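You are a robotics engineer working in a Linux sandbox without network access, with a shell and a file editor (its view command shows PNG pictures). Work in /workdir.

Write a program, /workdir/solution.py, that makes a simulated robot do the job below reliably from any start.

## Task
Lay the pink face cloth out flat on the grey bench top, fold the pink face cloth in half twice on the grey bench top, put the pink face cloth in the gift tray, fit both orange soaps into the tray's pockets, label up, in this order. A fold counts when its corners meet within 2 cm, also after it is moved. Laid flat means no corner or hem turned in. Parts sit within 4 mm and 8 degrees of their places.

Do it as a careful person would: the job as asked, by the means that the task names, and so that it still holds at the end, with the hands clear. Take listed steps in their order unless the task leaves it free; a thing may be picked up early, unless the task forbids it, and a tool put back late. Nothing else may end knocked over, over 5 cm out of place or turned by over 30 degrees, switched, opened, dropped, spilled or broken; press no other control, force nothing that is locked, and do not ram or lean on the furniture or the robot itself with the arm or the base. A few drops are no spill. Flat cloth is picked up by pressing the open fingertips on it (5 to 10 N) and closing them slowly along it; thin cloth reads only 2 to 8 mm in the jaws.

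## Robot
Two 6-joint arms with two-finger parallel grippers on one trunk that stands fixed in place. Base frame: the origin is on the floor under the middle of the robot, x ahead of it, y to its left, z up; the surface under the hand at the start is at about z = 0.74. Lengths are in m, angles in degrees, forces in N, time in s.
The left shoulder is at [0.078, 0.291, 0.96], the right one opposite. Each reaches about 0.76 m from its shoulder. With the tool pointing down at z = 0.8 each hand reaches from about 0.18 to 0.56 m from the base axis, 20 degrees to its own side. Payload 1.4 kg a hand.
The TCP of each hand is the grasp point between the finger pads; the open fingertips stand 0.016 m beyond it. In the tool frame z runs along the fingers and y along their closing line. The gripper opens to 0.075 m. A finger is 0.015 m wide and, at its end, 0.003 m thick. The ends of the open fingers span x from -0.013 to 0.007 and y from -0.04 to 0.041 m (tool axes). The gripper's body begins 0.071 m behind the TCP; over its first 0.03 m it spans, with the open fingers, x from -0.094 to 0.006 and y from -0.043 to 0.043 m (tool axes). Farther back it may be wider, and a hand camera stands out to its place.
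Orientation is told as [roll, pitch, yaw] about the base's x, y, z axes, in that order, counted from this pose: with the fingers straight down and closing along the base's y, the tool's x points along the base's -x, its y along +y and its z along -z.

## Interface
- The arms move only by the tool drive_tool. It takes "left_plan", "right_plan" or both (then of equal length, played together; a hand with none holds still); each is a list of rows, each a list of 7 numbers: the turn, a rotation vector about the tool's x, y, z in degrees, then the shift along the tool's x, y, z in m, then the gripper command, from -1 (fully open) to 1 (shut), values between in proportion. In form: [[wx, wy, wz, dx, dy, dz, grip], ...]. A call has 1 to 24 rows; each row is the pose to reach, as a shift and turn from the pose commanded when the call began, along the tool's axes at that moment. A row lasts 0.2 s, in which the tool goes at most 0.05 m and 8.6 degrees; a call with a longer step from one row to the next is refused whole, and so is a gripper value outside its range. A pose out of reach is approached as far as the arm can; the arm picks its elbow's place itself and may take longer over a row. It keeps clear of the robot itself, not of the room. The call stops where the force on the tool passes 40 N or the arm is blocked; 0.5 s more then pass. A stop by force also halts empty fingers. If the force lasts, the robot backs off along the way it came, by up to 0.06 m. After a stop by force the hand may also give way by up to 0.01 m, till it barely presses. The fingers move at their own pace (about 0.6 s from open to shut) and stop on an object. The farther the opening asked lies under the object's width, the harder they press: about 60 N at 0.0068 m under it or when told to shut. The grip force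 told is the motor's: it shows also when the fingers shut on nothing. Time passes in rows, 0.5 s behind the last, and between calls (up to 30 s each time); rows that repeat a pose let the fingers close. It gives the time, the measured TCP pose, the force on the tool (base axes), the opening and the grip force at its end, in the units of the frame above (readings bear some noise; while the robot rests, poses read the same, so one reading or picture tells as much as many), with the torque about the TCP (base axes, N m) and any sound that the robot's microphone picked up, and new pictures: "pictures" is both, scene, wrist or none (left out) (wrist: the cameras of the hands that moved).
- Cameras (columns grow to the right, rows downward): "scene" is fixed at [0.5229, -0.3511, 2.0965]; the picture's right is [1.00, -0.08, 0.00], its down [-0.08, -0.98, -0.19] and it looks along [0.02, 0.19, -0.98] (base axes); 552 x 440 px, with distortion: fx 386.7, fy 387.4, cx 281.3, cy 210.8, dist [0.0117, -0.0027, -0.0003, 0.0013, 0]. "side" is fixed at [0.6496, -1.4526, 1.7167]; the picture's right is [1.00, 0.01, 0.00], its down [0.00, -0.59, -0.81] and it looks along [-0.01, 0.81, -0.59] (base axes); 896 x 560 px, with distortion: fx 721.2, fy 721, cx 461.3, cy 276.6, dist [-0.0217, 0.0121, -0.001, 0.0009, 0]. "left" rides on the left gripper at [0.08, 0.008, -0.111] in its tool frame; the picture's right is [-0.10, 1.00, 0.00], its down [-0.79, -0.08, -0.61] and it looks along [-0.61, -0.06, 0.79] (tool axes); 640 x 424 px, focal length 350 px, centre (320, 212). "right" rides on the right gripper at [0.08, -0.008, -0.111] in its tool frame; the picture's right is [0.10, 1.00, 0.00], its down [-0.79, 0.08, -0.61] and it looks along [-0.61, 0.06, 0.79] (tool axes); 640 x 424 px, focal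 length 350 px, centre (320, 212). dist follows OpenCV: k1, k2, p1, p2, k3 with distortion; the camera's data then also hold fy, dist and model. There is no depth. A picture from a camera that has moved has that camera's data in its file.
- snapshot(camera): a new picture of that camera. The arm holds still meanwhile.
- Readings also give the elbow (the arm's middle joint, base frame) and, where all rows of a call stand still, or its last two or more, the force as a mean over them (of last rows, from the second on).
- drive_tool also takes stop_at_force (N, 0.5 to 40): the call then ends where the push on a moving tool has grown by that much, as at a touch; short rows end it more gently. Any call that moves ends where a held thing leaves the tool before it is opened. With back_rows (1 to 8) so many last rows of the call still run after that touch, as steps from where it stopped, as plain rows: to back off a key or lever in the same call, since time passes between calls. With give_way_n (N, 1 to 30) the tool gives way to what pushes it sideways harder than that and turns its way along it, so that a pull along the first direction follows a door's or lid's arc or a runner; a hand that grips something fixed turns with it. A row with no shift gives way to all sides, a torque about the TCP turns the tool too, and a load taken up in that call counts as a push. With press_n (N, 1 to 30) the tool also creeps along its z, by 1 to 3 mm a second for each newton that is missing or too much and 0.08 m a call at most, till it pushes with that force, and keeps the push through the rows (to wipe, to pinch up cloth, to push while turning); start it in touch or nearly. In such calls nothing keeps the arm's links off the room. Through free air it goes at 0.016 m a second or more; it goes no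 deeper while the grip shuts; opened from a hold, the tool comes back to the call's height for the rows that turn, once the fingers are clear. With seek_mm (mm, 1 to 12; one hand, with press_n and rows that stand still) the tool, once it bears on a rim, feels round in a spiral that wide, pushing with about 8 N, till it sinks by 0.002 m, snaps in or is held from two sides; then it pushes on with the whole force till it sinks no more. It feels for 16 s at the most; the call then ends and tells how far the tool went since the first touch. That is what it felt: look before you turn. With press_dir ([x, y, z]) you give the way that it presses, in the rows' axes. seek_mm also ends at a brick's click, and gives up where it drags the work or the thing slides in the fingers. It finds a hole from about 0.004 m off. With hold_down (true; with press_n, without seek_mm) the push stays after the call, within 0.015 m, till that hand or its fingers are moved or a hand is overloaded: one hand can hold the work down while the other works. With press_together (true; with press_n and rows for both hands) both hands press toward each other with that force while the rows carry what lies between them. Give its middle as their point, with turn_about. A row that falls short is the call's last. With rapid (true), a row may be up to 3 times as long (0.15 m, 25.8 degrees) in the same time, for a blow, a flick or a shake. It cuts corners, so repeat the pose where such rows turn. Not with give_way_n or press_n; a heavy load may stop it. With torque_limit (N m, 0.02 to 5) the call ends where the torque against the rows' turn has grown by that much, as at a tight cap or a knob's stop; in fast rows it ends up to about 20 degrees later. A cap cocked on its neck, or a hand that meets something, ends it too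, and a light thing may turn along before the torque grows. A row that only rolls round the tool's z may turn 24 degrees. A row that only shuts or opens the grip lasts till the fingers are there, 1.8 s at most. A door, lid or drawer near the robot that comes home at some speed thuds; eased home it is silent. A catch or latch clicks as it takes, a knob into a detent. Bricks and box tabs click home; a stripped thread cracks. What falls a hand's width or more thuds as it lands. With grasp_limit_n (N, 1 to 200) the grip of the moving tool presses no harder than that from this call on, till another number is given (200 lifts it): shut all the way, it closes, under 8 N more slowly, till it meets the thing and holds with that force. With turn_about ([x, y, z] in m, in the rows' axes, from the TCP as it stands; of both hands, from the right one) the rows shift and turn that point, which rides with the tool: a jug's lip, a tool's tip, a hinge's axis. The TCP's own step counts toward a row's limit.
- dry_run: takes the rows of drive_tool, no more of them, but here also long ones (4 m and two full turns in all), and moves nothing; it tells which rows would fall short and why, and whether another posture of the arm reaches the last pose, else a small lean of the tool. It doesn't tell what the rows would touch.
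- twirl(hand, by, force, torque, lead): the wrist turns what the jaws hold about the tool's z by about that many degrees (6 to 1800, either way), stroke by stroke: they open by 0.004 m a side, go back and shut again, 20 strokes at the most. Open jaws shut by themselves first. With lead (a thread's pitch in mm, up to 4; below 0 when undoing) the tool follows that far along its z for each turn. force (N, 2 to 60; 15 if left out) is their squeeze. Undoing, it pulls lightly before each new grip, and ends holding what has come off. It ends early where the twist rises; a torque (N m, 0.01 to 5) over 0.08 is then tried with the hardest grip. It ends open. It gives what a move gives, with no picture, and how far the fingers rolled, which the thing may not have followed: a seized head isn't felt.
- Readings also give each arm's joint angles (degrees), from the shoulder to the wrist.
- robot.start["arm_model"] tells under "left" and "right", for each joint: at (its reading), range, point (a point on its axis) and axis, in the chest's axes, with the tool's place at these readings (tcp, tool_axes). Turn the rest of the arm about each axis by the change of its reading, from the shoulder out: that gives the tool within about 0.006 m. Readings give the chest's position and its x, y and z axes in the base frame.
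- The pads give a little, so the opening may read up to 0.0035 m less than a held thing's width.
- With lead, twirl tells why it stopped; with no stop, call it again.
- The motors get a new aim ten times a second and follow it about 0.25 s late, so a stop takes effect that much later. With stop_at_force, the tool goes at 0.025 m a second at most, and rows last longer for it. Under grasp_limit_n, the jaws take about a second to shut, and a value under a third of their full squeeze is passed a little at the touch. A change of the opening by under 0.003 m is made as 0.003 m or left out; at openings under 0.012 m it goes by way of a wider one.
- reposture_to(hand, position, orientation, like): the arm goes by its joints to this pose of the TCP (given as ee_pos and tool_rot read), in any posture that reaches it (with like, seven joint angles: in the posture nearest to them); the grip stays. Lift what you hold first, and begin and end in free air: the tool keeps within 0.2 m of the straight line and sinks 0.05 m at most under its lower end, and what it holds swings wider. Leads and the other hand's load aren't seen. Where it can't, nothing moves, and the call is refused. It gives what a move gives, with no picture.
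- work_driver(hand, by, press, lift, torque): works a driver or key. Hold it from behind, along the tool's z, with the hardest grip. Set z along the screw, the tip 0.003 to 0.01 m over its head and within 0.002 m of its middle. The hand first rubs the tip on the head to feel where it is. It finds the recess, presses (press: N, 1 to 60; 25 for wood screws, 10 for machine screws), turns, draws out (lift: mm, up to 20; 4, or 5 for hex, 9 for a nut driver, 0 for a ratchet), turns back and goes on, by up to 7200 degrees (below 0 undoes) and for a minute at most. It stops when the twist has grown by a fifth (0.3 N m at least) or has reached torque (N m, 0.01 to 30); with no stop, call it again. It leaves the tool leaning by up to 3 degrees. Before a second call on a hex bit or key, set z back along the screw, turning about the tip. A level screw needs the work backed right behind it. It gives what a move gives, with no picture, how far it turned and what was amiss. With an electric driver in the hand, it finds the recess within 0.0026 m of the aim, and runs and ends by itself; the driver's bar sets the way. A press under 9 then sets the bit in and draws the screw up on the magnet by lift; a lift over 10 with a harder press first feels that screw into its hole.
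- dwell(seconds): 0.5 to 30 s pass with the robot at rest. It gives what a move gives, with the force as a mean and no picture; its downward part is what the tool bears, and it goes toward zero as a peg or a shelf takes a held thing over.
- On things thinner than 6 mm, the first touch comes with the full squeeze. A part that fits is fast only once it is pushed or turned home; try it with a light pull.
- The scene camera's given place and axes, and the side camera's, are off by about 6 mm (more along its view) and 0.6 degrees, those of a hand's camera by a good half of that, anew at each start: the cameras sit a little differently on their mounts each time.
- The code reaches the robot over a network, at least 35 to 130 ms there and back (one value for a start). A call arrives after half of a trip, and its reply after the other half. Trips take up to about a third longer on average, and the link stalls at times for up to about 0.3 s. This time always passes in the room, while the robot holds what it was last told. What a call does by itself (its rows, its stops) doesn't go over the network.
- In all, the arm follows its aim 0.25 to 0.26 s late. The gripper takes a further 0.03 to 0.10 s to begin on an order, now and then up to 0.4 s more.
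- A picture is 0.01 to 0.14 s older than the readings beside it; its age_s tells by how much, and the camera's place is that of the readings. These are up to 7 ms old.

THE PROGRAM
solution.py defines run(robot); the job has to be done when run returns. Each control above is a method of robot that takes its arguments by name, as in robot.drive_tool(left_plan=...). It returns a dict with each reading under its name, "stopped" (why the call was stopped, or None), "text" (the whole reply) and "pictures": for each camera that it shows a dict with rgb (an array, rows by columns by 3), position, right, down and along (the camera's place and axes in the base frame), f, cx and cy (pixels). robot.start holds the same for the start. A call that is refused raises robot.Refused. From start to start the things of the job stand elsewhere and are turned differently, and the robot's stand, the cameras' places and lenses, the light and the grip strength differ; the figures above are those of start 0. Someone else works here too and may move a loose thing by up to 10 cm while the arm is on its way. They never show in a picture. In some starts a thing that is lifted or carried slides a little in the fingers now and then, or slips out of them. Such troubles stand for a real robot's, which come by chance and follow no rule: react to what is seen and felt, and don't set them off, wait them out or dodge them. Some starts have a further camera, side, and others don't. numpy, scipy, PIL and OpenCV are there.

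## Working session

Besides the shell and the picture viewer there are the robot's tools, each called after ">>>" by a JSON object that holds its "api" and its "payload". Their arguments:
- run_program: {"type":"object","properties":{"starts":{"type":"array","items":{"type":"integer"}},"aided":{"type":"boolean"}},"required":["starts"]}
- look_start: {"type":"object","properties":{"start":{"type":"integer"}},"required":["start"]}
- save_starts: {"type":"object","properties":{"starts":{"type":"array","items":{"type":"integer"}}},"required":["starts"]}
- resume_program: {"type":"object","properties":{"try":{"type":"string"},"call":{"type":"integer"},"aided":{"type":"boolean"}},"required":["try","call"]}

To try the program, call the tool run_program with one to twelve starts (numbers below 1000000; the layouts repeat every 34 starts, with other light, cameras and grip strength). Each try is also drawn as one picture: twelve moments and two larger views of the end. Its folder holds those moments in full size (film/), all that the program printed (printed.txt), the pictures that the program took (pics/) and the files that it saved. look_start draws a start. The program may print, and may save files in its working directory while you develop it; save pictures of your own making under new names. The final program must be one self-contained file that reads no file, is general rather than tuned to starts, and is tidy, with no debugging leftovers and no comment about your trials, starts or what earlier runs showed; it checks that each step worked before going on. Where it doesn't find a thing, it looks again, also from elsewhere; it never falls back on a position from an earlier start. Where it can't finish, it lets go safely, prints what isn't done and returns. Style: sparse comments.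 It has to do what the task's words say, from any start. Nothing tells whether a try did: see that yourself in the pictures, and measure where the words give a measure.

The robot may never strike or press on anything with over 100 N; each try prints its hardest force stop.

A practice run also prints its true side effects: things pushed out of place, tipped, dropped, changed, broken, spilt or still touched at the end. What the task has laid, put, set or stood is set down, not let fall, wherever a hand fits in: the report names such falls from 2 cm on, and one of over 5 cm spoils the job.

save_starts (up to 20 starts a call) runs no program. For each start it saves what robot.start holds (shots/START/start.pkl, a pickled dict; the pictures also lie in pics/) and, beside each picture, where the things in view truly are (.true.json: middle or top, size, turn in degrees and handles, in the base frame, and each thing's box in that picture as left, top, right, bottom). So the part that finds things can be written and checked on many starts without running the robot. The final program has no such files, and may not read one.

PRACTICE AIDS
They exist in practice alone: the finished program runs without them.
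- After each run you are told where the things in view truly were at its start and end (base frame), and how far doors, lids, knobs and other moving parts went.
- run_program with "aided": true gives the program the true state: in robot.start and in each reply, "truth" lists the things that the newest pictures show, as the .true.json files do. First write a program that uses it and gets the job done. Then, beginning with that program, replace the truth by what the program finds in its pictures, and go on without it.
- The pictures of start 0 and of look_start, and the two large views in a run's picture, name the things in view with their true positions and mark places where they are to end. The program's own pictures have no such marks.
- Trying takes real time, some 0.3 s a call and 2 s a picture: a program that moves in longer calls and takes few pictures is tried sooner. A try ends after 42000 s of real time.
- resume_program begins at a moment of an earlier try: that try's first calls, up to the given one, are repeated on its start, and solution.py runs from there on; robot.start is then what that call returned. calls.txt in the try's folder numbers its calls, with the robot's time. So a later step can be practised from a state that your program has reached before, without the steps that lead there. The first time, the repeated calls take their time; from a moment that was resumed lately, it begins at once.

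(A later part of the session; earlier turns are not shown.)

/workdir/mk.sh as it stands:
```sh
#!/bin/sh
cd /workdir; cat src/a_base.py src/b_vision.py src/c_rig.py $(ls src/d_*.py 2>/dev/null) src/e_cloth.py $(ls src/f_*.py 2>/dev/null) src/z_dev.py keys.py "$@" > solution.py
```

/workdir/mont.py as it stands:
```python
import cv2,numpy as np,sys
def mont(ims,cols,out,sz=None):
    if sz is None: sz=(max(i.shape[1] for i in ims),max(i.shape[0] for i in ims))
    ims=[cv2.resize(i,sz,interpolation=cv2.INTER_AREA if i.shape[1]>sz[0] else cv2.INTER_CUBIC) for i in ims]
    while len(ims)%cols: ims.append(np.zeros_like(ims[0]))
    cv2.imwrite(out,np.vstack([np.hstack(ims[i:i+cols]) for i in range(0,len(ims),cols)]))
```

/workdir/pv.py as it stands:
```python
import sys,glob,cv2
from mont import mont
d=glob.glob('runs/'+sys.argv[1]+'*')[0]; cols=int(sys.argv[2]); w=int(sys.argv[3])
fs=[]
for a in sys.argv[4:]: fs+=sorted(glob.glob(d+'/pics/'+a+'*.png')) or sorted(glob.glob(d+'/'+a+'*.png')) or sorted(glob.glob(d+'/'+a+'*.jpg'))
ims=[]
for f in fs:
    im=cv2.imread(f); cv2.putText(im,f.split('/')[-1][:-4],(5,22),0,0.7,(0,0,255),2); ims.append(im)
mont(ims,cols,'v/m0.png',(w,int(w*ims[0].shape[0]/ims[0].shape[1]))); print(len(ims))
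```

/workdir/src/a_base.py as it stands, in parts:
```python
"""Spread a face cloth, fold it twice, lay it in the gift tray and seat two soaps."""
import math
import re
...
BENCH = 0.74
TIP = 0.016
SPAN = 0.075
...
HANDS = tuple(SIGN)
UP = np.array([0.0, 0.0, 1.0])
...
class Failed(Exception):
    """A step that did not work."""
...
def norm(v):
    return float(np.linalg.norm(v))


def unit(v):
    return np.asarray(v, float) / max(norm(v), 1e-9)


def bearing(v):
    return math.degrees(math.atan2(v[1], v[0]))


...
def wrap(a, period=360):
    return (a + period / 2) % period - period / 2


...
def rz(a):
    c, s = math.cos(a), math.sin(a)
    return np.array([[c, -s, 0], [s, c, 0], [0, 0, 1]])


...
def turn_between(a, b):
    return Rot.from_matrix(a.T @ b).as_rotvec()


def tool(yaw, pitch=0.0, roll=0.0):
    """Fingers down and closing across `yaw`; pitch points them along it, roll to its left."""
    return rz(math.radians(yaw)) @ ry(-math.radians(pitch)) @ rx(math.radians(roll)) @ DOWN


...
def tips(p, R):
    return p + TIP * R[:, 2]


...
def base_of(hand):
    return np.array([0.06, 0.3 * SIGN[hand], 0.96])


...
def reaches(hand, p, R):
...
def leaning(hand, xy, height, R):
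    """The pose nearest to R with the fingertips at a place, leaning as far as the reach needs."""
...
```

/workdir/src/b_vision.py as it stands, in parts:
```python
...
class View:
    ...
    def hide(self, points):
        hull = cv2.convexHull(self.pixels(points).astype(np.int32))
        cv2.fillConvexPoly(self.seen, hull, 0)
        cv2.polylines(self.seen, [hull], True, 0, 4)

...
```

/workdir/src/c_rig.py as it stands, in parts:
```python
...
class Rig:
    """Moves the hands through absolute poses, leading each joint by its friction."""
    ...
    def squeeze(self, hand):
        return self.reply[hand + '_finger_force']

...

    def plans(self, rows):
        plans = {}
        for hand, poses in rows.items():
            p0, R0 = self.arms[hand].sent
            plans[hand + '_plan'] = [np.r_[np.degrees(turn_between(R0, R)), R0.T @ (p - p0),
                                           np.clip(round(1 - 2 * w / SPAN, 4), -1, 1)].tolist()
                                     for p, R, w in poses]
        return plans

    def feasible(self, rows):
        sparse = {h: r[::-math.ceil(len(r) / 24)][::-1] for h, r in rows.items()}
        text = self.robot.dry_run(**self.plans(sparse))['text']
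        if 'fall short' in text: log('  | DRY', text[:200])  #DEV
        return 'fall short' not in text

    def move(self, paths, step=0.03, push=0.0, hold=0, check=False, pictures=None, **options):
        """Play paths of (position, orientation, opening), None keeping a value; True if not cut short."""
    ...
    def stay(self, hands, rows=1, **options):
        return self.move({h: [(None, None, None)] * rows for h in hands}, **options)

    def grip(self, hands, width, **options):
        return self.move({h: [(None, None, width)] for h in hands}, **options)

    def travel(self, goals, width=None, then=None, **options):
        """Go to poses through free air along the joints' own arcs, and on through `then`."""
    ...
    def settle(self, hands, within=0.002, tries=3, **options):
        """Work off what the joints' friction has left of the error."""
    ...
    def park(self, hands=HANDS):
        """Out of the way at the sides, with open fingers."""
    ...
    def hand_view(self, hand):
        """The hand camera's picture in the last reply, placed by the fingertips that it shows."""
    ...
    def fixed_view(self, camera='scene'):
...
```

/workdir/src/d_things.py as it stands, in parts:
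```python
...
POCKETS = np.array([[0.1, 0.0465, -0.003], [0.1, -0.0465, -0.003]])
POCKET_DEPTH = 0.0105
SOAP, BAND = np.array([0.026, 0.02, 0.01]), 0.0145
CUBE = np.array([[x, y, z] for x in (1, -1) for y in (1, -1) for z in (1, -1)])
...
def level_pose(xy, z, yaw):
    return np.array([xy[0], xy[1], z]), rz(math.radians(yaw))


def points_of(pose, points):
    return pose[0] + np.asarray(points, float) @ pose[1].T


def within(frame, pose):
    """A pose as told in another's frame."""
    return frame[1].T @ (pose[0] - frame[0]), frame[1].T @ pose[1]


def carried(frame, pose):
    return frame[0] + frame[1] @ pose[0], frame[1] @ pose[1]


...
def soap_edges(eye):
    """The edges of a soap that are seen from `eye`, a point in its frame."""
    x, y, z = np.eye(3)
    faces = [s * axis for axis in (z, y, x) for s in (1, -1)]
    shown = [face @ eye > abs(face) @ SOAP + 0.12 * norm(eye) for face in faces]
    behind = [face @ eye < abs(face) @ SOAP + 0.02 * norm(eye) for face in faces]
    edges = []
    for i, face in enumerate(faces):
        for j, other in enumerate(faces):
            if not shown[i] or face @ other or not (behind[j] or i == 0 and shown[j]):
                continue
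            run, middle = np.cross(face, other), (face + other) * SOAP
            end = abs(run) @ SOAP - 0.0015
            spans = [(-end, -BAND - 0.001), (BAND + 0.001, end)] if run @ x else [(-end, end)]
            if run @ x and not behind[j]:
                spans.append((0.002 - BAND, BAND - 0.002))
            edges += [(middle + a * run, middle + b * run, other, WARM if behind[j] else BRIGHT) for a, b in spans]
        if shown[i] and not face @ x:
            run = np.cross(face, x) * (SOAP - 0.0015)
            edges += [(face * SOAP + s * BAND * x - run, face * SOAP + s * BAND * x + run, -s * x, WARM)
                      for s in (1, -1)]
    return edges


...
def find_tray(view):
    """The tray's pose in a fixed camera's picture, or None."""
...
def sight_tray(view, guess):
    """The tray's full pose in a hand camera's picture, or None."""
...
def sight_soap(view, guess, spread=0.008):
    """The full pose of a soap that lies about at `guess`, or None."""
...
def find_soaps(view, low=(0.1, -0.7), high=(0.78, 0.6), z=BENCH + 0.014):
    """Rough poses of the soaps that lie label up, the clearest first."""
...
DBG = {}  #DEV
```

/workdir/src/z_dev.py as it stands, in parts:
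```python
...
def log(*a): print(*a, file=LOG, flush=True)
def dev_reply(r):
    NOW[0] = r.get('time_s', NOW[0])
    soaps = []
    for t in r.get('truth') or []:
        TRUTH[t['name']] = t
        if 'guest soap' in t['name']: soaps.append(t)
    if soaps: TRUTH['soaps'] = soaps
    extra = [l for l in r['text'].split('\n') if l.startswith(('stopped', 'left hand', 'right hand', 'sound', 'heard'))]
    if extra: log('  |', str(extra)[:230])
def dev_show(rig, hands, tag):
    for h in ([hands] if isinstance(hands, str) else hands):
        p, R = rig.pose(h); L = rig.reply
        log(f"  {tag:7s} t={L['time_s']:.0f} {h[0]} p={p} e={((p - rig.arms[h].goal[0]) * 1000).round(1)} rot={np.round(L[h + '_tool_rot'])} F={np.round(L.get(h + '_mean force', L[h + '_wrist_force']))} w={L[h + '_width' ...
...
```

View /workdir/v/a.png

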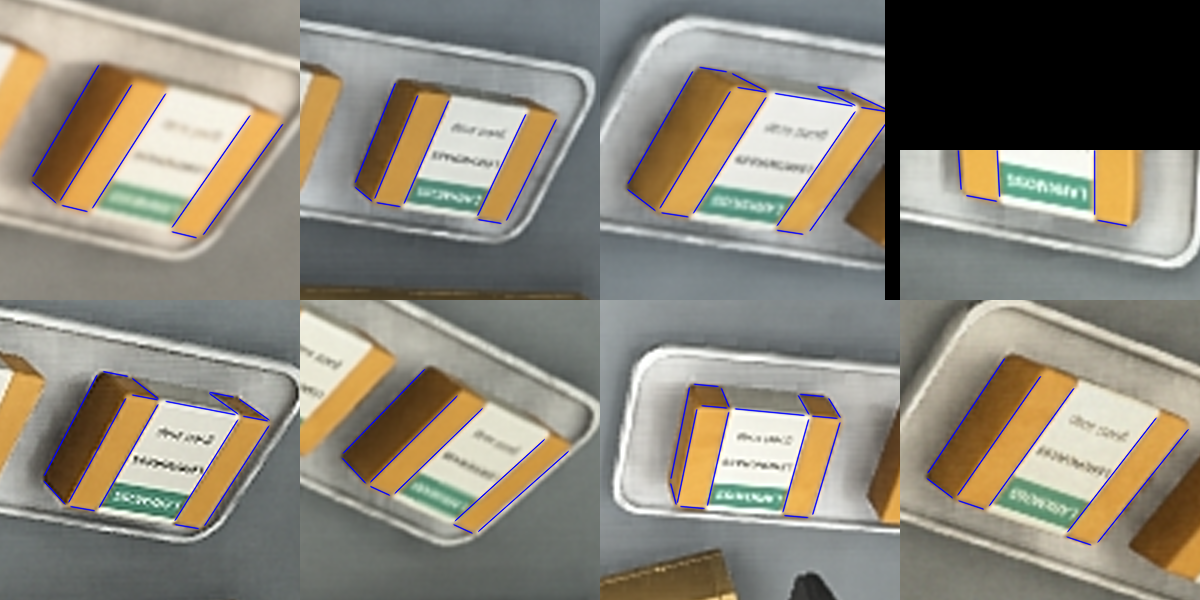

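```bash
cd /workdir; python3 - <<'E'
s=open('src/c_rig.py').read()
a=s.index('    def plans(self'); b=s.index('    def feasible')
s=s[:a]+'''    def plans(self, rows):
        plans = {}
        for hand, poses in rows.items():
            (p0, R0), before = self.arms[hand].sent, np.zeros(3)
            plan = plans[hand + '_plan'] = []
            for p, R, width in poses:
                turn = np.degrees(turn_between(R0, R))
                before = min((turn, turn - 360 * unit(turn)), key=lambda t: norm(t - before))
                plan.append(np.r_[before, R0.T @ (p - p0), np.clip(round(1 - 2 * width / SPAN, 4), -1, 1)].tolist())
        return plans

'''+s[b:]
open('src/c_rig.py','w').write(s)
s=open('src/d_things.py').read()
s=s.replace("abs(face) @ SOAP + 0.12 * norm(eye)","abs(face) @ SOAP + 0.06 * norm(eye)").replace("abs(face) @ SOAP + 0.02 * norm(eye)","abs(face) @ SOAP + 0.03 * norm(eye)")
open('src/d_things.py','w').write(s)
E
cat > src/f_soap.py <<'E'

# ---------------------------------------------------------------- the soaps

def seat_of(tray, pocket, flip=0, lift=0.0):
    """The pose of a soap in a pocket, or `lift` above that."""
    return carried(tray, (POCKETS[pocket] + UP * (SOAP[2] - POCKET_DEPTH + lift), rz(math.radians(90 + flip))))


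def hand_for(soap, held):
    """The hand's pose that puts a soap, `held` so in its frame, at a pose."""
    R = soap[1] @ held[1].T
    return soap[0] - R @ held[0], R


def misfit(soap, tray, pocket):
    """How a soap lies off its seat: the shift in the tray's axes, the yaw and the tilt."""
    p, R = within(seat_of(tray, pocket), soap)
    return p, wrap(bearing(R[:, 0]), 180), math.degrees(math.acos(min(R[2, 2], 1)))


class Soaps:
    def __init__(self, rig):
        self.rig = rig
        self.seated = set()

    def survey(self):
        self.rig.park()
        view = self.rig.fixed_view()
        tray = find_tray(view)
        if tray is None:
            raise Failed('the tray is not to be seen')
        soaps = [s for s in find_soaps(view)
                 if all(norm(misfit(s, tray, k)[0][:2]) > 0.03 for k in self.seated)]
        log('SURVEY', NOW[0], tray[0], round(bearing(tray[1][:, 0])), [s[0] for s in soaps], DBG); DBG.clear()  #DEV
        return tray, soaps

    def plan(self, soap, tray):
        """Hand, hold, pocket and flip with which the hand reaches both the soap and its seat."""
        def strain(hand, p, R):
            out = np.r_[unit(p[:2] - base_of(hand)[:2]), 0]
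            if not reaches(hand, p, R):
                return math.inf
            return 5 * sum(not reaches(hand, p + k * out + z * UP, R)
                           for k, z in ((-0.01, -0.01), (-0.025, 0), (0.015, 0.02), (0.03, 0.04)))

        plans = []
        for hand, yaw, pitch in itertools.product(HANDS, (90, -90, 0, 180), range(-36, 41, 4)):
            R = tool(yaw, pitch)
            held = within((-TIP * R[:, 2] + 0.009 * abs(R[2, 0]) * UP, R), (np.zeros(3), np.eye(3)))
            cost = 0.6 * abs(pitch) + 6 * (yaw % 180 == 0) + strain(hand, *hand_for(soap, held))
            for pocket, flip in itertools.product({0, 1} - self.seated, (0, 180)) if cost < math.inf else ():
                plans.append((cost + strain(hand, *hand_for(seat_of(tray, pocket, flip), held)),
                              hand, held, pocket, flip))
        plans = [p for p in plans if p[0] < math.inf]
        return min(plans, key=lambda p: p[0])[1:] if plans else None

    def reach(self, hand, soap, held, lift=0.0):
        p, R = hand_for(soap, held)
        end = tips(p, R)
        return leaning(hand, end[:2], end[2] - BENCH + lift, R)

    def bring(self, hand, pose, step=0.012, within=0.001):
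        """Go to a pose with care and take a picture there."""
        done = self.rig.move({hand: [(*pose, None)]}, step=step, hold=1)
        self.rig.settle([hand], within, 3)
        self.rig.stay([hand], pictures='wrist')
        dev_show(self.rig, hand, 'bring')  #DEV
        return done

    def look_for(self, hand, soap, tray):
        """The soap nearest to where one is expected, as the hand's camera sees it, or None."""
        view, xy = self.rig.hand_view(hand), soap[0][:2]
        rough = sorted(find_soaps(view, xy - 0.17, xy + 0.17, soap[0][2]), key=lambda s: norm(s[0] - soap[0]))
        for guess in rough + [soap]:
            found = sight_soap(view, guess)
            log('  soap', guess[0], DBG, None if found is None else dev_pose(found)); DBG.clear()  #DEV
            if found is not None and all(norm(misfit(found, tray, k)[0][:2]) > 0.045 for k in self.seated):
                flip = 180 * (found[1][:, 0] @ soap[1][:, 0] < 0)
                return found[0], found[1] @ rz(math.radians(flip))
        return None

    def take(self, hand, soap, held, tray):
        """Grip a soap and lift it; returns how it then lies in the hand, or None."""
        rig = self.rig
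        size = 2 * abs(held[1][1]) @ SOAP
        rig.travel({hand: self.reach(hand, soap, held, 0.11)}, size + 0.018,
                   then={hand: [(*self.reach(hand, soap, held, 0.075), None)]}, hold=1, pictures='wrist')
        for look in range(4):
            seen = self.look_for(hand, soap, tray)
            if seen is None:
                return None
            soap, moved = seen, norm(seen[0] - soap[0])
            if look and moved < 0.008:
                break
            self.bring(hand, self.reach(hand, soap, held, 0.06 if moved > 0.06 else 0.026), 0.02, 0.002)
        self.bring(hand, self.reach(hand, soap, held), 0.008, 0.002)
        log('  at soap', dev_pose(within(rig.pose(hand), sight_soap(rig.hand_view(hand), soap) or soap)), 'want', dev_pose(held), DBG); DBG.clear()  #DEV
        rig.grip([hand], 0.0, hold=3, grasp_limit_n=20)
        dev_show(rig, hand, 'grip')  #DEV
        if abs(rig.width(hand) - size) > 0.006:
            return None
        rig.move({hand: [(*self.reach(hand, soap, held, 0.056), None)]}, step=0.014, hold=1, pictures='wrist')
        return self.in_hand(hand, rig.hand_view(hand), held)

    def in_hand(self, hand, view, held):
        """How the soap now lies in the hand; None if it is gone."""
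        if self.rig.width(hand) < 0.03:
            return None
        pose = self.rig.pose(hand)
        seen = sight_soap(view, carried(pose, held), 0.005)
        log('  held', None if seen is None else dev_pose(within(pose, seen)), DBG); DBG.clear()  #DEV
        return held if seen is None else within(pose, seen)

    def set_in(self, hand, held, tray, pocket, flip):
        """Steer the held soap into the pocket by sight and let go; returns the tray's pose, or None."""
        rig = self.rig
        if not rig.travel({hand: self.reach(hand, seat_of(tray, pocket, flip, 0.045), held)}, hold=1, pictures='wrist'):
            return None
        lowered, tries = False, 0
        for look in range(14):
            view = rig.hand_view(hand)
            held = self.in_hand(hand, view, held)
            if held is None:
                return None
            soap = carried(rig.pose(hand), held)
            view.hide(points_of(soap, CUBE * (SOAP + 0.001)))
            tray = sight_tray(view, tray)
            log('  tray', None if tray is None else dev_pose(tray), DBG); DBG.clear()  #DEV
            if tray is None:
                return None
            off, yaw, tilt = misfit(soap, tray, pocket)
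            log(f'  MISFIT {off * 1000} {yaw:.1f} {tilt:.1f} | {dev_misfit()}')  #DEV
            if lowered and off[2] < POCKET_DEPTH - 0.005:
                rig.grip([hand], rig.width(hand) + 0.009, hold=2)
                rig.move({hand: [(*self.reach(hand, soap, held, 0.035), None)]}, step=0.01, hold=1, pictures='wrist')
                return tray
            tries += 1
            aligned = abs(off[:2]).max() < 0.0007 + 0.0002 * tries and abs(yaw) < 1.5 + 0.3 * tries
            if not lowered and aligned and off[2] < POCKET_DEPTH + 0.009:
                p, R = rig.arms[hand].goal
                rig.move({hand: [(p - (off[2] + 0.003) * tray[1][:, 2], R, None)]}, step=0.004, hold=2, pictures='wrist')
                dev_show(rig, hand, 'lower')  #DEV
                lowered = True
                continue
            if lowered:
                p, R = rig.arms[hand].goal
                rig.move({hand: [(p + 0.02 * UP, R, None)]}, step=0.01)
                lowered, tries = False, 0
            lift = POCKET_DEPTH + (0.02 if norm(off[:2]) > 0.015 else 0.005)
            self.bring(hand, self.reach(hand, seat_of(tray, pocket, flip, lift), held))
        return None

    def is_seated(self, hand, tray, pocket):
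        view = self.rig.hand_view(hand)
        soap, tray = sight_soap(view, seat_of(tray, pocket), 0.004), sight_tray(view, tray)
        if soap is None or tray is None:
            log('  SEATED?', DBG); DBG.clear()  #DEV
            return False
        off, yaw, tilt = misfit(soap, tray, pocket)
        log(f'  SEATED {off * 1000} {yaw:.1f} {tilt:.1f} | {dev_misfit()}', DBG); DBG.clear()  #DEV
        return abs(off).max() < 0.004 and abs(yaw) < 6 and tilt < 6

    def fill(self):
        for attempt in range(VAR.get('soap_attempts', 8)):
            tray, soaps = self.survey()
            for soap in soaps:
                plan = self.plan(soap, tray)
                if plan:
                    hand, held, pocket, flip = plan
                    log('PLAN', hand, dev_pose(held), pocket, flip)  #DEV
                    held = self.take(hand, soap, held, tray)
                    placed = held and self.set_in(hand, held, tray, pocket, flip)
                    if placed and self.is_seated(hand, placed, pocket):
                        self.seated.add(pocket)
                    elif not placed and self.rig.width(hand) > 0.03 and self.rig.squeeze(hand) > 3:
                        raise Failed('still holding a soap')  #DEV
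                    break
            if len(self.seated) == 2:
                return self.rig.park()
        raise Failed(f'{2 - len(self.seated)} of the soaps not seated')
E
sed -i 's/^import math$/import itertools\nimport math/' src/a_base.py
cat >> src/z_dev.py <<'E'

def dev_pose(pose): return f"{(pose[0] * 1000).round(1)} {Rot.from_matrix(pose[1]).as_euler('xyz', degrees=True).round(1)}".replace('  ', ' ')
def dev_misfit():
    t = TRUTH.get('wooden gift tray')
    if not t: return ''
    tray = level_pose(t['centre'], 0.772, t['yaw'])
    fits = [(misfit(level_pose(s['centre'], s['centre'][2], s['yaw']), tray, k), s['tilt']) for s in TRUTH.get('soaps', []) for k in (0, 1)]
    return ' '.join(f"true {(f[0][0] * 1000).round(1)} {f[0][1]:.0f} {f[1]}" for f in fits if norm(f[0][0][:2]) < 0.04) + f" tray {t['centre'][:2]} {t['yaw']}"
E
sed -i "s/    if soaps: TRUTH\['soaps'\] = soaps/    if soaps: TRUTH['soaps'] = soaps/" src/z_dev.py
cat > src/x11.py <<'E'
def main(robot):
    dev_reply(robot.start); VAR.update(soap_attempts=3)
    Soaps(Rig(robot)).fill()
def run(robot):
    try: main(robot)
    except Exception: log('  | EXC',traceback.format_exc()[-500:])
E
./mk.sh src/x11.py; cat fake.py; cat sm.sh
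```

```text
# dry check: kinematic robot with a painted flat cloth
import pickle,json,sys,numpy as np,cv2
G={}; exec(open('solution.py').read(),G); globals().update({k:v for k,v in G.items() if not k.startswith('__')})
class Fake:
    class Refused(Exception): pass
    def __init__(s,n):
        s.start=pickle.load(open(f'shots/{n}/start.pkl','rb')); s.start['truth']=json.load(open(f'shots/{n}/pics/000_scene.true.json'))['things']; s.st=dict(s.start); s.looks=0
        s.polys=[None,[(.54,.28),(.30,.27),(.29,.02),(.46,.04),(.53,.15)],[(.55,.283),(.285,.283),(.285,.018),(.55,.018)],[(.53,.283),(.395,.283),(.395,.018),(.53,.018)],[(.53,.283),(.395,.283),(.395,.15),(.53,.15)]]
        v=View(s.start['pictures']['scene']); v.balance(); o=cloth_outline(Patch(v,(0.05,-0.7),(1.0,0.95),0.0015)); s.polys[0]=o.points
    def paint(s,cam):
        cam=dict(cam); im=np.full(cam['rgb'].shape,150,np.uint8); P=np.array(s.polys[min(max(s.looks-1,0),4)]); P=np.vstack([np.linspace(a,b,30) for a,b in zip(P,np.roll(P,-1,0))])
        cv2.fillPoly(im,[np.clip(View(cam).pixels(np.c_[P,np.full(len(P),0.743)]),-5000,5000).astype(np.int32)],(220,160,162)); cam['rgb']=im; return cam
    def drive_tool(s,**k):
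        s.st=dict(s.st); s.st['text']=''; s.st['pictures']={}
        for h in('left','right'):
            if h+'_plan' in k:
                rows=np.array(k[h+'_plan']); assert len(rows)<=24
                assert np.linalg.norm(np.diff(np.vstack([np.zeros(3),rows[:,3:6]]),axis=0),axis=1).max()<=0.05
                R=Rot.from_euler('xyz',s.st[h+'_tool_rot'],degrees=True).as_matrix()@DOWN; r=rows[-1]
                p=np.array(s.st[h+'_ee_pos'])+R@r[3:6]; R=R@Rot.from_rotvec(r[:3],degrees=True).as_matrix()
                s.st[h+'_ee_pos']=list(p); s.st[h+'_tool_rot']=list(Rot.from_matrix(R@DOWN).as_euler('xyz',degrees=True))
                s.st[h+'_width']=max(0.003,(1-r[6])/2*SPAN); s.st[h+'_finger_force']=50*(r[6]==1)
                if k.get('pictures'):
                    g=SIGN[h]; A=np.array([[-0.10*g,1,0],[-.79,-.08*g,-.61],[-.61,-.06*g,.79]])@R.T
                    s.st['pictures'][h]=s.paint(dict(s.start['pictures'][h],position=p+R@[0.08,0.008*g,-0.111],right=A[0],down=A[1],along=A[2]))
        s.st['time_s']+=0.2*len(rows)+0.6
        return s.st
    def dry_run(s,**k):
        assert all(len(v)<=24 for v in k.values()); return dict(text='every row is in reach')
    def snapshot(s,camera):
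        s.looks+=camera=='scene'; return dict(truth=s.start['truth'],text='',pictures={camera:s.paint(s.start['pictures'][camera])})
for n in map(int,sys.argv[1:]):
    f=Fake(n); G['run'](f); print(n,f.st['time_s'])
r=$1; shift
for n in "$@"; do echo == $n; grep -h "^VAR\|LOOK\|GAPS\|  |\|PULL\|LAY\|None\|Failed\|off centre\|^NOTE" runs/${r}_start$n/log.txt | sed 's/ top=.*//; s/LOOK //' | tr -d "'" | cut -c1-${W:-170}; done
```

>>> {"api": "run_program", "payload": {"starts": [1,13,19,28,33,0,8,16], "aided": true}}

```text
start 1: the program ran to its end; ended at 79 s after 64 calls; force stops 0; side effects: gs soap1 is still touched; picture: runs/011_start1/film.png
truly, at the start (base frame, m): pink face cloth middle [0.524, 0.221, 0.757], its own corners [[0.512, 0.242, 0.743], [0.402, 0.179, 0.75], [0.48, 0.116, 0.748], [0.617, 0.178, 0.743]], 40% lying open; grey bench top top [0.545, -0.18, 0.74], turned -90.0 degrees; gift tray top [0.403, -0.285, 0.745], turned -84.0 degrees; wooden gift tray middle [0.406, -0.315, 0.756], turned -84.0 degrees; lemongrass guest soap middle [0.24, -0.281, 0.754], turned -90.0 degrees; lemongrass guest soap middle [0.24, -0.359, 0.754], turned -90.0 degrees; white soap tray middle [0.24, -0.32, 0.744], turned -90.0 degrees
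truly, at the end (base frame, m): pink face cloth middle [0.524, 0.221, 0.757], its own corners [[0.512, 0.242, 0.743], [0.402, 0.179, 0.75], [0.48, 0.116, 0.748], [0.617, 0.178, 0.743]], 40% lying open; grey bench top top [0.545, -0.18, 0.74], turned -90.0 degrees; gift tray top [0.403, -0.285, 0.745], turned -84.0 degrees; wooden gift tray middle [0.407, -0.315, 0.756], turned -84.0 degrees; lemongrass guest soap middle [0.24, -0.281, 0.754], turned -90.0 degrees; lemongrass guest soap middle [0.468, -0.41, 0.785], turned -173.0 degrees; white soap tray middle [0.24, -0.32, 0.744], turned -90.0 degrees

start 13: the program ran to its end; ended at 149 s after 116 calls; force stops 0; side effects: gs soap1 is still touched; picture: runs/011_start13/film.png
truly, at the start (base frame, m): pink face cloth middle [0.623, 0.338, 0.757], its own corners [[0.614, 0.366, 0.743], [0.495, 0.32, 0.747], [0.549, 0.249, 0.746], [0.71, 0.28, 0.743]], 41% lying open; grey bench top top [0.645, -0.13, 0.74], turned -90.0 degrees; gift tray top [0.522, -0.146, 0.745], turned -79.0 degrees; wooden gift tray middle [0.527, -0.177, 0.756], turned -79.0 degrees; lemongrass guest soap middle [0.336, -0.182, 0.754], turned -106.0 degrees; lemongrass guest soap middle [0.314, -0.257, 0.754], turned -106.0 degrees; white soap tray middle [0.325, -0.219, 0.744], turned -106.0 degrees
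truly, at the end (base frame, m): pink face cloth middle [0.623, 0.338, 0.757], its own corners [[0.614, 0.366, 0.743], [0.495, 0.32, 0.747], [0.549, 0.249, 0.746], [0.71, 0.28, 0.743]], 41% lying open; grey bench top top [0.645, -0.13, 0.74], turned -90.0 degrees; gift tray top [0.521, -0.146, 0.745], turned -79.0 degrees; wooden gift tray middle [0.527, -0.177, 0.756], turned -79.0 degrees; lemongrass guest soap middle [0.501, -0.283, 0.771], turned -169.0 degrees; lemongrass guest soap middle [0.591, -0.266, 0.783], turned -169.0 degrees; white soap tray middle [0.325, -0.219, 0.744], turned -106.0 degrees

start 19: the program ran to its end; ended at 82 s after 72 calls; force stops 0; side effects: gs tray is still touched; gs soap0 is still touched; picture: runs/011_start19/film.png
truly, at the start (base frame, m): pink face cloth middle [0.591, 0.442, 0.758], its own corners [[0.572, 0.466, 0.743], [0.465, 0.441, 0.745], [0.5, 0.43, 0.762], [0.657, 0.361, 0.743]], 37% lying open; grey bench top top [0.595, -0.03, 0.74], turned -90.0 degrees; gift tray top [0.479, -0.28, 0.745], turned 72.0 degrees; wooden gift tray middle [0.488, -0.251, 0.756], turned 72.0 degrees; lemongrass guest soap middle [0.292, -0.131, 0.754], turned -100.0 degrees; lemongrass guest soap middle [0.278, -0.208, 0.754], turned -100.0 degrees; white soap tray middle [0.285, -0.17, 0.744], turned -100.0 degrees
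truly, at the end (base frame, m): pink face cloth middle [0.591, 0.442, 0.758], its own corners [[0.572, 0.466, 0.743], [0.465, 0.441, 0.745], [0.5, 0.43, 0.762], [0.657, 0.361, 0.743]], 37% lying open; grey bench top top [0.595, -0.03, 0.74], turned -90.0 degrees; gift tray top [0.478, -0.28, 0.745], turned 72.0 degrees; wooden gift tray middle [0.488, -0.251, 0.756], turned 72.0 degrees; lemongrass guest soap middle [0.475, -0.14, 0.774], turned -18.0 degrees; lemongrass guest soap middle [0.278, -0.208, 0.754], turned -100.0 degrees; white soap tray middle [0.285, -0.17, 0.744], turned -100.0 degrees

start 28: the program ran to its end; ended at 78 s after 67 calls; force stops 0; side effects: gs soap1 is still touched; picture: runs/011_start28/film.png
truly, at the start (base frame, m): pink face cloth middle [0.61, 0.4, 0.758], its own corners [[0.602, 0.426, 0.743], [0.483, 0.389, 0.745], [0.523, 0.35, 0.76], [0.684, 0.328, 0.743]], 38% lying open; grey bench top top [0.645, -0.03, 0.74], turned -90.0 degrees; gift tray top [0.567, -0.256, 0.745], turned 106.0 degrees; wooden gift tray middle [0.558, -0.226, 0.756], turned 106.0 degrees; lemongrass guest soap middle [0.345, -0.107, 0.754], turned -92.0 degrees; lemongrass guest soap middle [0.342, -0.185, 0.754], turned -92.0 degrees; white soap tray middle [0.344, -0.146, 0.744], turned -92.0 degrees
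truly, at the end (base frame, m): pink face cloth middle [0.61, 0.4, 0.758], its own corners [[0.602, 0.426, 0.743], [0.483, 0.389, 0.745], [0.523, 0.35, 0.76], [0.684, 0.328, 0.743]], 38% lying open; grey bench top top [0.645, -0.03, 0.74], turned -90.0 degrees; gift tray top [0.567, -0.256, 0.745], turned 106.0 degrees; wooden gift tray middle [0.558, -0.226, 0.756], turned 106.0 degrees; lemongrass guest soap middle [0.345, -0.107, 0.754], turned -92.0 degrees; lemongrass guest soap middle [0.485, -0.147, 0.782], turned 16.0 degrees; white soap tray middle [0.344, -0.146, 0.744], turned -92.0 degrees

start 33: the program ran to its end; ended at 98 s after 75 calls; force stops 0; side effects: none; picture: runs/011_start33/film.png
truly, at the start (base frame, m): pink face cloth middle [0.558, 0.271, 0.756], its own corners [[0.548, 0.295, 0.743], [0.43, 0.263, 0.745], [0.481, 0.191, 0.752], [0.643, 0.202, 0.743]], 40% lying open; grey bench top top [0.545, -0.13, 0.74], turned -90.0 degrees; gift tray top [0.461, -0.246, 0.745], turned -119.0 degrees; wooden gift tray middle [0.445, -0.273, 0.756], turned -119.0 degrees; lemongrass guest soap middle [0.232, -0.236, 0.754], turned -103.0 degrees; lemongrass guest soap middle [0.214, -0.312, 0.754], turned -103.0 degrees; white soap tray middle [0.223, -0.274, 0.744], turned -103.0 degrees
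truly, at the end (base frame, m): pink face cloth middle [0.558, 0.271, 0.756], its own corners [[0.548, 0.295, 0.743], [0.43, 0.263, 0.745], [0.481, 0.191, 0.752], [0.643, 0.202, 0.743]], 40% lying open; grey bench top top [0.545, -0.13, 0.74], turned -90.0 degrees; gift tray top [0.461, -0.246, 0.745], turned -119.0 degrees; wooden gift tray middle [0.445, -0.273, 0.756], turned -119.0 degrees; lemongrass guest soap middle [0.437, -0.383, 0.771], turned 150.0 degrees; lemongrass guest soap middle [0.356, -0.339, 0.771], turned 151.0 degrees; white soap tray middle [0.223, -0.274, 0.744], turned -103.0 degrees

start 0: the program ran to its end; ended at 120 s after 98 calls; force stops 0; side effects: gs soap0 is still touched; picture: runs/011_start0/film.png
truly, at the start (base frame, m): pink face cloth middle [0.621, 0.231, 0.757], its own corners [[0.614, 0.257, 0.742], [0.493, 0.218, 0.745], [0.547, 0.137, 0.75], [0.703, 0.164, 0.743]], 41% lying open; grey bench top top [0.595, -0.13, 0.74], turned -90.0 degrees; gift tray top [0.548, -0.199, 0.745], turned 151.0 degrees; wooden gift tray middle [0.521, -0.184, 0.756], turned 151.0 degrees; lemongrass guest soap middle [0.28, -0.236, 0.754], turned -98.0 degrees; lemongrass guest soap middle [0.269, -0.313, 0.754], turned -98.0 degrees; white soap tray middle [0.275, -0.274, 0.744], turned -98.0 degrees
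truly, at the end (base frame, m): pink face cloth middle [0.621, 0.231, 0.757], its own corners [[0.614, 0.257, 0.742], [0.493, 0.218, 0.745], [0.547, 0.137, 0.75], [0.703, 0.164, 0.743]], 41% lying open; grey bench top top [0.595, -0.13, 0.74], turned -90.0 degrees; gift tray top [0.548, -0.199, 0.745], turned 151.0 degrees; wooden gift tray middle [0.521, -0.184, 0.756], turned 151.0 degrees; lemongrass guest soap middle [0.459, -0.091, 0.788], turned -119.0 degrees; lemongrass guest soap middle [0.412, -0.175, 0.771], turned -120.0 degrees; white soap tray middle [0.275, -0.274, 0.744], turned -98.0 degrees

start 8: the program ran to its end; ended at 75 s after 56 calls; force stops 0; side effects: none; picture: runs/011_start8/film.png
truly, at the start (base frame, m): pink face cloth middle [0.598, 0.228, 0.756], its own corners [[0.598, 0.267, 0.743], [0.469, 0.212, 0.75], [0.531, 0.127, 0.745], [0.693, 0.175, 0.744]], 43% lying open; grey bench top top [0.545, -0.18, 0.74], turned -90.0 degrees; gift tray top [0.481, -0.342, 0.745], turned 159.0 degrees; wooden gift tray middle [0.452, -0.33, 0.756], turned 159.0 degrees; lemongrass guest soap middle [0.235, -0.284, 0.754], turned -98.0 degrees; lemongrass guest soap middle [0.224, -0.362, 0.754], turned -98.0 degrees; white soap tray middle [0.23, -0.323, 0.744], turned -98.0 degrees
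truly, at the end (base frame, m): pink face cloth middle [0.598, 0.228, 0.756], its own corners [[0.598, 0.267, 0.743], [0.469, 0.212, 0.75], [0.531, 0.127, 0.745], [0.693, 0.175, 0.744]], 43% lying open; grey bench top top [0.545, -0.18, 0.74], turned -90.0 degrees; gift tray top [0.481, -0.341, 0.745], turned 159.0 degrees; wooden gift tray middle [0.452, -0.33, 0.756], turned 159.0 degrees; lemongrass guest soap middle [0.376, -0.25, 0.771], turned -111.0 degrees; lemongrass guest soap middle [0.342, -0.337, 0.771], turned -111.0 degrees; white soap tray middle [0.23, -0.323, 0.744], turned -98.0 degrees

start 16: the program ran to its end; ended at 78 s after 57 calls; force stops 0; side effects: gs soap1 is still touched; picture: runs/011_start16/film.png
truly, at the start (base frame, m): pink face cloth middle [0.574, 0.228, 0.759], its own corners [[0.565, 0.249, 0.743], [0.452, 0.186, 0.745], [0.502, 0.161, 0.762], [0.665, 0.179, 0.744]], 36% lying open; grey bench top top [0.595, -0.23, 0.74], turned -90.0 degrees; gift tray top [0.531, -0.44, 0.745], turned -158.0 degrees; wooden gift tray middle [0.502, -0.452, 0.756], turned -158.0 degrees; lemongrass guest soap middle [0.29, -0.331, 0.754], turned -90.0 degrees; lemongrass guest soap middle [0.29, -0.409, 0.754], turned -90.0 degrees; white soap tray middle [0.29, -0.37, 0.744], turned -90.0 degrees
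truly, at the end (base frame, m): pink face cloth middle [0.574, 0.228, 0.759], its own corners [[0.565, 0.249, 0.743], [0.452, 0.186, 0.745], [0.502, 0.161, 0.762], [0.665, 0.179, 0.744]], 36% lying open; grey bench top top [0.595, -0.23, 0.74], turned -90.0 degrees; gift tray top [0.531, -0.441, 0.745], turned -158.0 degrees; wooden gift tray middle [0.502, -0.452, 0.756], turned -158.0 degrees; lemongrass guest soap middle [0.29, -0.331, 0.754], turned -90.0 degrees; lemongrass guest soap middle [0.424, -0.533, 0.778], turned -68.0 degrees; white soap tray middle [0.29, -0.37, 0.744], turned -90.0 degrees
```

```bash
cd /workdir; cut -c1-200 runs/011_start8/log.txt | sed 's/  */ /g' | head -48; for n in 1 16; do echo == $n; grep "MISFIT\|SEATED\|EXC\| |" runs/011_start$n/log.txt | sed 's/  */ /g; s/ tray .*//' | cut -c1-150; done
```

```text
SURVEY 3.9 [ 0.437 -0.325 0.774] 159 [array([ 0.208, -0.36 , 0.754]), array([ 0.218, -0.282, 0.754])] {'rough': 1.45, 'tray': (1.45, 0.6295580412527035), 'soaps': [0.32, 0.28, 0.04]}
PLAN right [-0.4 -0. 17.8] [168. 0. 90.] 0 180
 soap [ 0.218 -0.368 0.754] {'soaps': [0.82, 0.35, 0.04], 'soap': [1.0, 1.0, 0.53, 1.0, 1.0, 1.0, 1.0]} [ 220.7 -368.6 747.9] [-1.7 2.3 86.1]
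 bring t=12 r p=[ 0.223 -0.368 0.791] e=[-0.3 0.4 -0.4] rot=[-2. 10. -4.] F=[-2. -1. 2.] w=0.0699 ff=0.1
 soap [ 0.221 -0.367 0.748] {'soaps': [0.9, 0.69, 0.06], 'soap': [1.0, 1.0, 1.0, 1.0, 1.0, 1.0, 1.0]} [ 220.1 -367. 749. ] [-0.7 2.7 85.8]
 bring t=16 r p=[ 0.225 -0.366 0.766] e=[ 1.5 0.3 -0.5] rot=[-3. 11. -5.] F=[ 4. -3. -3.] w=0.0699 ff=0.1
 at soap [ 0.2 1. 16.8] [168.1 0.1 89.8] want [-0.4 -0. 17.8] [168. 0. 90.] {'soap': [1.0, 1.0, 0.63, 1.0, 1.0, 1.0, 1.0]}
 grip t=18 r p=[ 0.225 -0.366 0.766] e=[ 1.5 0.4 -0.5] rot=[-3. 11. -5.] F=[ 3. -2. -1.] w=0.0517 ff=16.1
 held [ 0.2 0.4 17.2] [167.8 0.5 89.6] {'soap': [0.99, 0.99, 0.99, 0.99, 0.99, 0.99, 0.99]}
 held [ 0.5 1.1 16.8] [168.3 0.8 89.6] {'soap': [0.93, 0.93, 0.93, 0.93, 0.93, 0.93, 0.93]}
 tray [ 446.4 -325.3 767.2] [ 1.6 0.2 162.6] {'tray': [1.0]}
 MISFIT [-1.653 -7.196 51.225] -2.8 1.7 | true [-0.5 -8.7 53.5] -3 2 tray [0.452, -0.33] 159.0
 bring t=26 r p=[ 0.34 -0.341 0.797] e=[-0.6 -0.4 0.3] rot=[ -2. 12. -18.] F=[-0. 1. 2.] w=0.0517 ff=16.1
 held [ 0.3 0.8 16.6] [168.1 0.7 89.7] {'soap': [0.96, 0.96, 0.94, 0.97, 0.96, 0.96, 0.97]}
 tray [ 446.5 -326.8 767.5] [ 1.9 0.2 162.3] {'tray': [1.0]}
 MISFIT [-0.177 -0.671 15.493] 0.2 0.1 | true [ 0.2 -2.1 18.5] 0 2 tray [0.452, -0.33] 159.0
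 lower t=29 r p=[ 0.342 -0.342 0.784] e=[ 1.7 -0.2 5.7] rot=[ -2. 11. -18.] F=[1. 1. 7.] w=0.0517 ff=15.8
 held [ 0.3 0.5 16.5] [166.7 0.5 89.7] {'soap': [1.0, 1.0, 0.91, 1.0, 1.0, 1.0, 1.0]}
 tray [ 447. -326.6 767. ] [ 2.1 0.4 162.3] {'tray': [0.97]}
 MISFIT [-0.261 1.088 3.123] 0.5 1.5 | true [0.4 0.2 6.5] 0 1 tray [0.452, -0.33] 159.0
 SEATED [-0.083 1.045 -1.282] 0.2 3.7 | true [-0.5 -0.2 2.5] 0 0 tray [0.452, -0.33] 159.0 {'soap': [1.0, 1.0, 1.0, 1.0, 1.0, 1.0, 1.0], 'tray': [0.98]}
SURVEY 35.3 [ 0.438 -0.325 0.773] 159 [array([ 0.218, -0.282, 0.754])] {'rough': 1.43, 'tray': (1.43, 0.6334063285210515), 'soaps': [0.41, 0.27, 0.04]}
PLAN right [-0.7 -0. 18.4] [164. 0. 90.] 1 180
 soap [ 0.23 -0.288 0.754] {'soaps': [0.72, 0.03], 'soap': [0.99, 0.99, 0.57, 0.99, 0.99, 0.99, 0.99]} [ 234.2 -288. 746.3] [-7.1 0. 86.4]
 bring t=42 r p=[ 0.237 -0.288 0.79 ] e=[ 0.3 -0.1 -1. ] rot=[ 0. 9. -4.] F=[ 5. -1. -3.] w=0.0716 ff=0.1
 soap [ 0.234 -0.288 0.746] {'soaps': [0.88, 0.03], 'soap': [0.99, 0.99, 0.99, 0.99, 0.99, 0.99, 0.99]} [ 233.6 -288. 748. ] [-2. 2.7 85.7]
 bring t=47 r p=[ 0.238 -0.288 0.766] e=[ 0.6 -0.2 0.3] rot=[-3. 14. -5.] F=[-4. -2. 3.] w=0.0716 ff=0.2
 at soap [ 1. 1.3 18.7] [163.7 0.8 89.9] want [-0.7 -0. 18.4] [164. 0. 90.] {'soap': [0.99, 0.93, 0.99, 0.99, 0.26, 0.99, 0.98]}
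 grip t=50 r p=[ 0.238 -0.287 0.765] e=[ 1. 0.2 -0.5] rot=[-3. 14. -5.] F=[-4. -2. 2.] w=0.0515 ff=16.7
 held [ 2. 0.5 18.5] [164.4 0.6 89.4] {'soap': [0.99, 0.99, 0.99, 0.99, 0.99, 0.99, 0.99]}
 held [ 3.8 0.1 16.3] [157.3 -1.2 90.1] {'soap': [0.91, 0.91, 0.95, 0.91, 0.91, 0.91, 0.91]}
 tray [ 452.8 -324. 771. ] [ 1.8 0.7 162.6] {'rough': 0.5, 'tray': [0.63, 0.99, 0.99, 0.99, 0.99, 0.99, 0.99, 0.99, 0.99, 0.99]}
 MISFIT [ 2.991 -10.846 52.157] -3.3 6.8 | true [ 2.1 -10.2 52.5] -3 2 true [-0.5 -0.2 2.5] 0 0 tray [0.452, -0.33] 159.0
 bring t=58 r p=[ 0.381 -0.253 0.794] e=[ 0.1 -0.7 0.4] rot=[ -1. 22. -18.] F=[-10. 0. 2.] w=0.0515 ff=16.3
 held [ 3. 0.2 16.9] [161.9 -0.4 90. ] {'soap': [0.96, 0.98, 0.96, 0.96, 0.96, 0.96, 0.96]}
 tray [ 452.6 -325.4 770.5] [ 1.5 0.7 162.7] {'tray': [0.98]}
 MISFIT [-0.905 0.655 15.291] 0.0 4.7 | true [-2.2 1. 16.5] 0 9 true [-0.5 -0.2 2.5] 0 0 tray [0.452, -0.33] 159.0
 lower t=60 r p=[ 0.38 -0.252 0.789] e=[-0.1 0.8 13.1] rot=[ 0. 22. -18.] F=[ 1. -0. 8.] w=0.0515 ff=17.1
 held [ 3.2 0.5 16.9] [162.5 0.3 89.6] {'soap': [1.0, 1.0, 1.0, 1.0, 1.0, 1.0, 1.0]}
 tray [ 452.5 -324.5 769.7] [ 1.4 0.8 162.8] {'tray': [0.98]}
 MISFIT [-1.928 0.339 10.797] -0.4 6.2 | true [-2.2 1. 12.5] -1 10 true [-0.5 -0.2 2.5] 0 0 tray [0.452, -0.33] 159.0
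 bring t=66 r p=[ 0.379 -0.253 0.794] e=[ 0.9 0.1 -0.8] rot=[ -2. 16. -18.] F=[ 1. -0. 3.] w=0.0515 ff=17.3
 held [ 3. 0.6 17.2] [161.9 0.7 89.4] {'soap': [0.97, 0.97, 0.96, 0.97, 0.97, 0.97, 0.97]}
 tray [ 452.9 -324. 770.6] [ 1.8 0.8 162.6] {'tray': [0.97]}
 MISFIT [ 0.418 0.541 13.586] 0.1 1.5 | true [-0. 0.7 15.5] 0 3 true [-0.5 -0.2 2.5] 0 0 tray [0.452, -0.33] 159.0
 lower t=68 r p=[ 0.379 -0.253 0.784] e=[0.8 0.3 5.7] rot=[ -2. 16. -18.] F=[-1. -1. 6.] w=0.0515 ff=16.9
 held [ 3. 0.4 16.7] [161.5 0.8 89.4] {'soap': [1.0, 1.0, 1.0, 1.0, 1.0, 1.0, 1.0]}
 tray [ 452.5 -325. 770.8] [ 1.1 0.8 162.5] {'tray': [0.98]}
== 1
 MISFIT [-0.887 8.814 45.292] 4.3 1.1 | true [-0.6 10.7 48.5] 4 2
 MISFIT [-0.637 2.074 16.66 ] -0.4 0.2 | true [ 1.7 3.4 18.5] 0 1
 MISFIT [-1.285 0.596 12.974] -0.1 0.7 | true [ 0.5 1.6 14.5] 0 1
 MISFIT [ 1.352 -0.705 8.754] -0.5 0.4 | true [ 3.3 0.2 10.5] 0 1
 MISFIT [-2.015 -0.787 15.662] 0.1 0.3 | true [ 1.3 -0.5 15.5] 0 1
 MISFIT [-0.744 -0.424 16.62 ] 0.2 0.3 | true [ 2.4 0.3 16.5] 0 1
 MISFIT [ 1.325 -0.881 8.843] -0.0 0.4 | true [ 3.3 0.2 10.5] 0 0
 MISFIT [-0.41 -0.027 14.962] 0.2 0.5 | true [ 2.4 0.3 15.5] 1 0
 MISFIT [ 2.198 -0.273 8.32 ] -0.1 0.5 | true [ 4.3 0.1 10.5] 0 1
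 MISFIT [ 0.849 0.112 15.009] 0.2 1.2 | true [ 3.5 1.2 15.5] 1 1
 MISFIT [ 2.801 -0.506 8.316] 0.0 0.9 | true [ 4.3 0.1 10.5] 1 1
 MISFIT [-1.498 -0.9 16.674] 0.3 0.5 | true [ 1.3 -0.5 16.5] 1 0
 MISFIT [ 1.07 -0.535 14.859] -0.1 0.5 | true [ 3.3 0.2 15.5] 0 1
 MISFIT [ 3.924 -1.661 8.627] -0.2 0.0 | true [ 6.2 -1.1 10.5] 0 0
 | EXC Traceback (most recent call last):
== 16
 MISFIT [-12.616 3.52 45.223] -0.6 3.1 | true [-14.3 0.7 47.5] -0 3
 MISFIT [-2.852 -2.127 16.847] 0.1 0.4 | true [-1.9 -3.2 17.5] -0 3
 MISFIT [ 0.017 -1.018 13.656] 0.3 0.4 | true [ 0.7 -2.1 14.5] -0 3
 MISFIT [ 2.065 -0.24 11.23 ] 0.2 0.2 | true [ 2.9 -1.9 11.5] -0 2
 MISFIT [ 1.837 -2.057 12.414] -0.3 0.2 | true [ 2.5 -2.9 12.5] -0 3
 MISFIT [ 0.766 -0.089 15.787] -0.0 0.4 | true [ 2. -1.6 16.5] -0 3
 MISFIT [-0.69 -1.311 7.894] 0.6 2.1 | true [ 0.3 -3. 9.5] 1 4
 MISFIT [ 1.039 1.103 15.226] -0.0 0.8 | true [ 1.4 -0.3 15.5] -0 2
 MISFIT [ 0.491 0.296 15.252] -0.3 0.4 | true [ 1.1 -1.2 15.5] -0 2
 MISFIT [ 1.253 0.458 11.037] -0.1 0.4 | true [ 2.4 -0.6 11.5] -0 3
 MISFIT [ 0.815 1.079 14.063] -0.1 0.2 | true [ 1.4 -0.3 14.5] -0 3
 MISFIT [-1.535 -0.911 12.342] -0.1 0.3 | true [-0.6 -2.7 13.5] -0 3
 MISFIT [ 2.099 2.064 17.911] 0.3 0.4 | true [ 2.7 0.3 18.5] -0 2
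 MISFIT [-0.796 -0.196 15.176] -0.1 0.0 | true [-0.2 -1.7 15.5] -0 3
 | EXC Traceback (most recent call last):
```

```bash
cd /workdir; ls runs/011_start1/pics | head -30 | tr '\n' ' '; cat runs/011_start1/pics/$(ls runs/011_start1/pics | grep json | sed -n 12p); ls runs/011_start1; python3 pv.py 011_start1 2 640 $(ls runs/011_start1/pics | grep right.png | sed -n '3p;4p;5p;8p' | cut -c1-3)
```

```text
000_left.json 000_left.png 000_right.json 000_right.png 000_scene.json 000_scene.png 000_side.json 000_side.png 003_scene.json 003_scene.png 005_right.json 005_right.png 011_right.json 011_right.png 015_right.json 015_right.png 017_right.json 017_right.png 020_right.json 020_right.png 026_right.json 026_right.png 032_right.json 032_right.png 033_right.json 033_right.png 041_right.json 041_right.png 045_right.json 045_right.png {"position": [0.4516, -0.3663, 0.9236], "right": [0.9889, 0.1425, 0.0427], "down": [0.1088, -0.8885, 0.4458], "along": [0.1015, -0.4362, -0.8941], "f": 349.6, "cx": 320.0, "cy": 212.0, "age_s": 0.101}calls.txt
film
film.png
log.txt
pics
printed.txt
solution.py
2
```

```bash
cd /workdir; python3 pv.py 011_start1 2 640 011 017 020 033
```

```text
2
```

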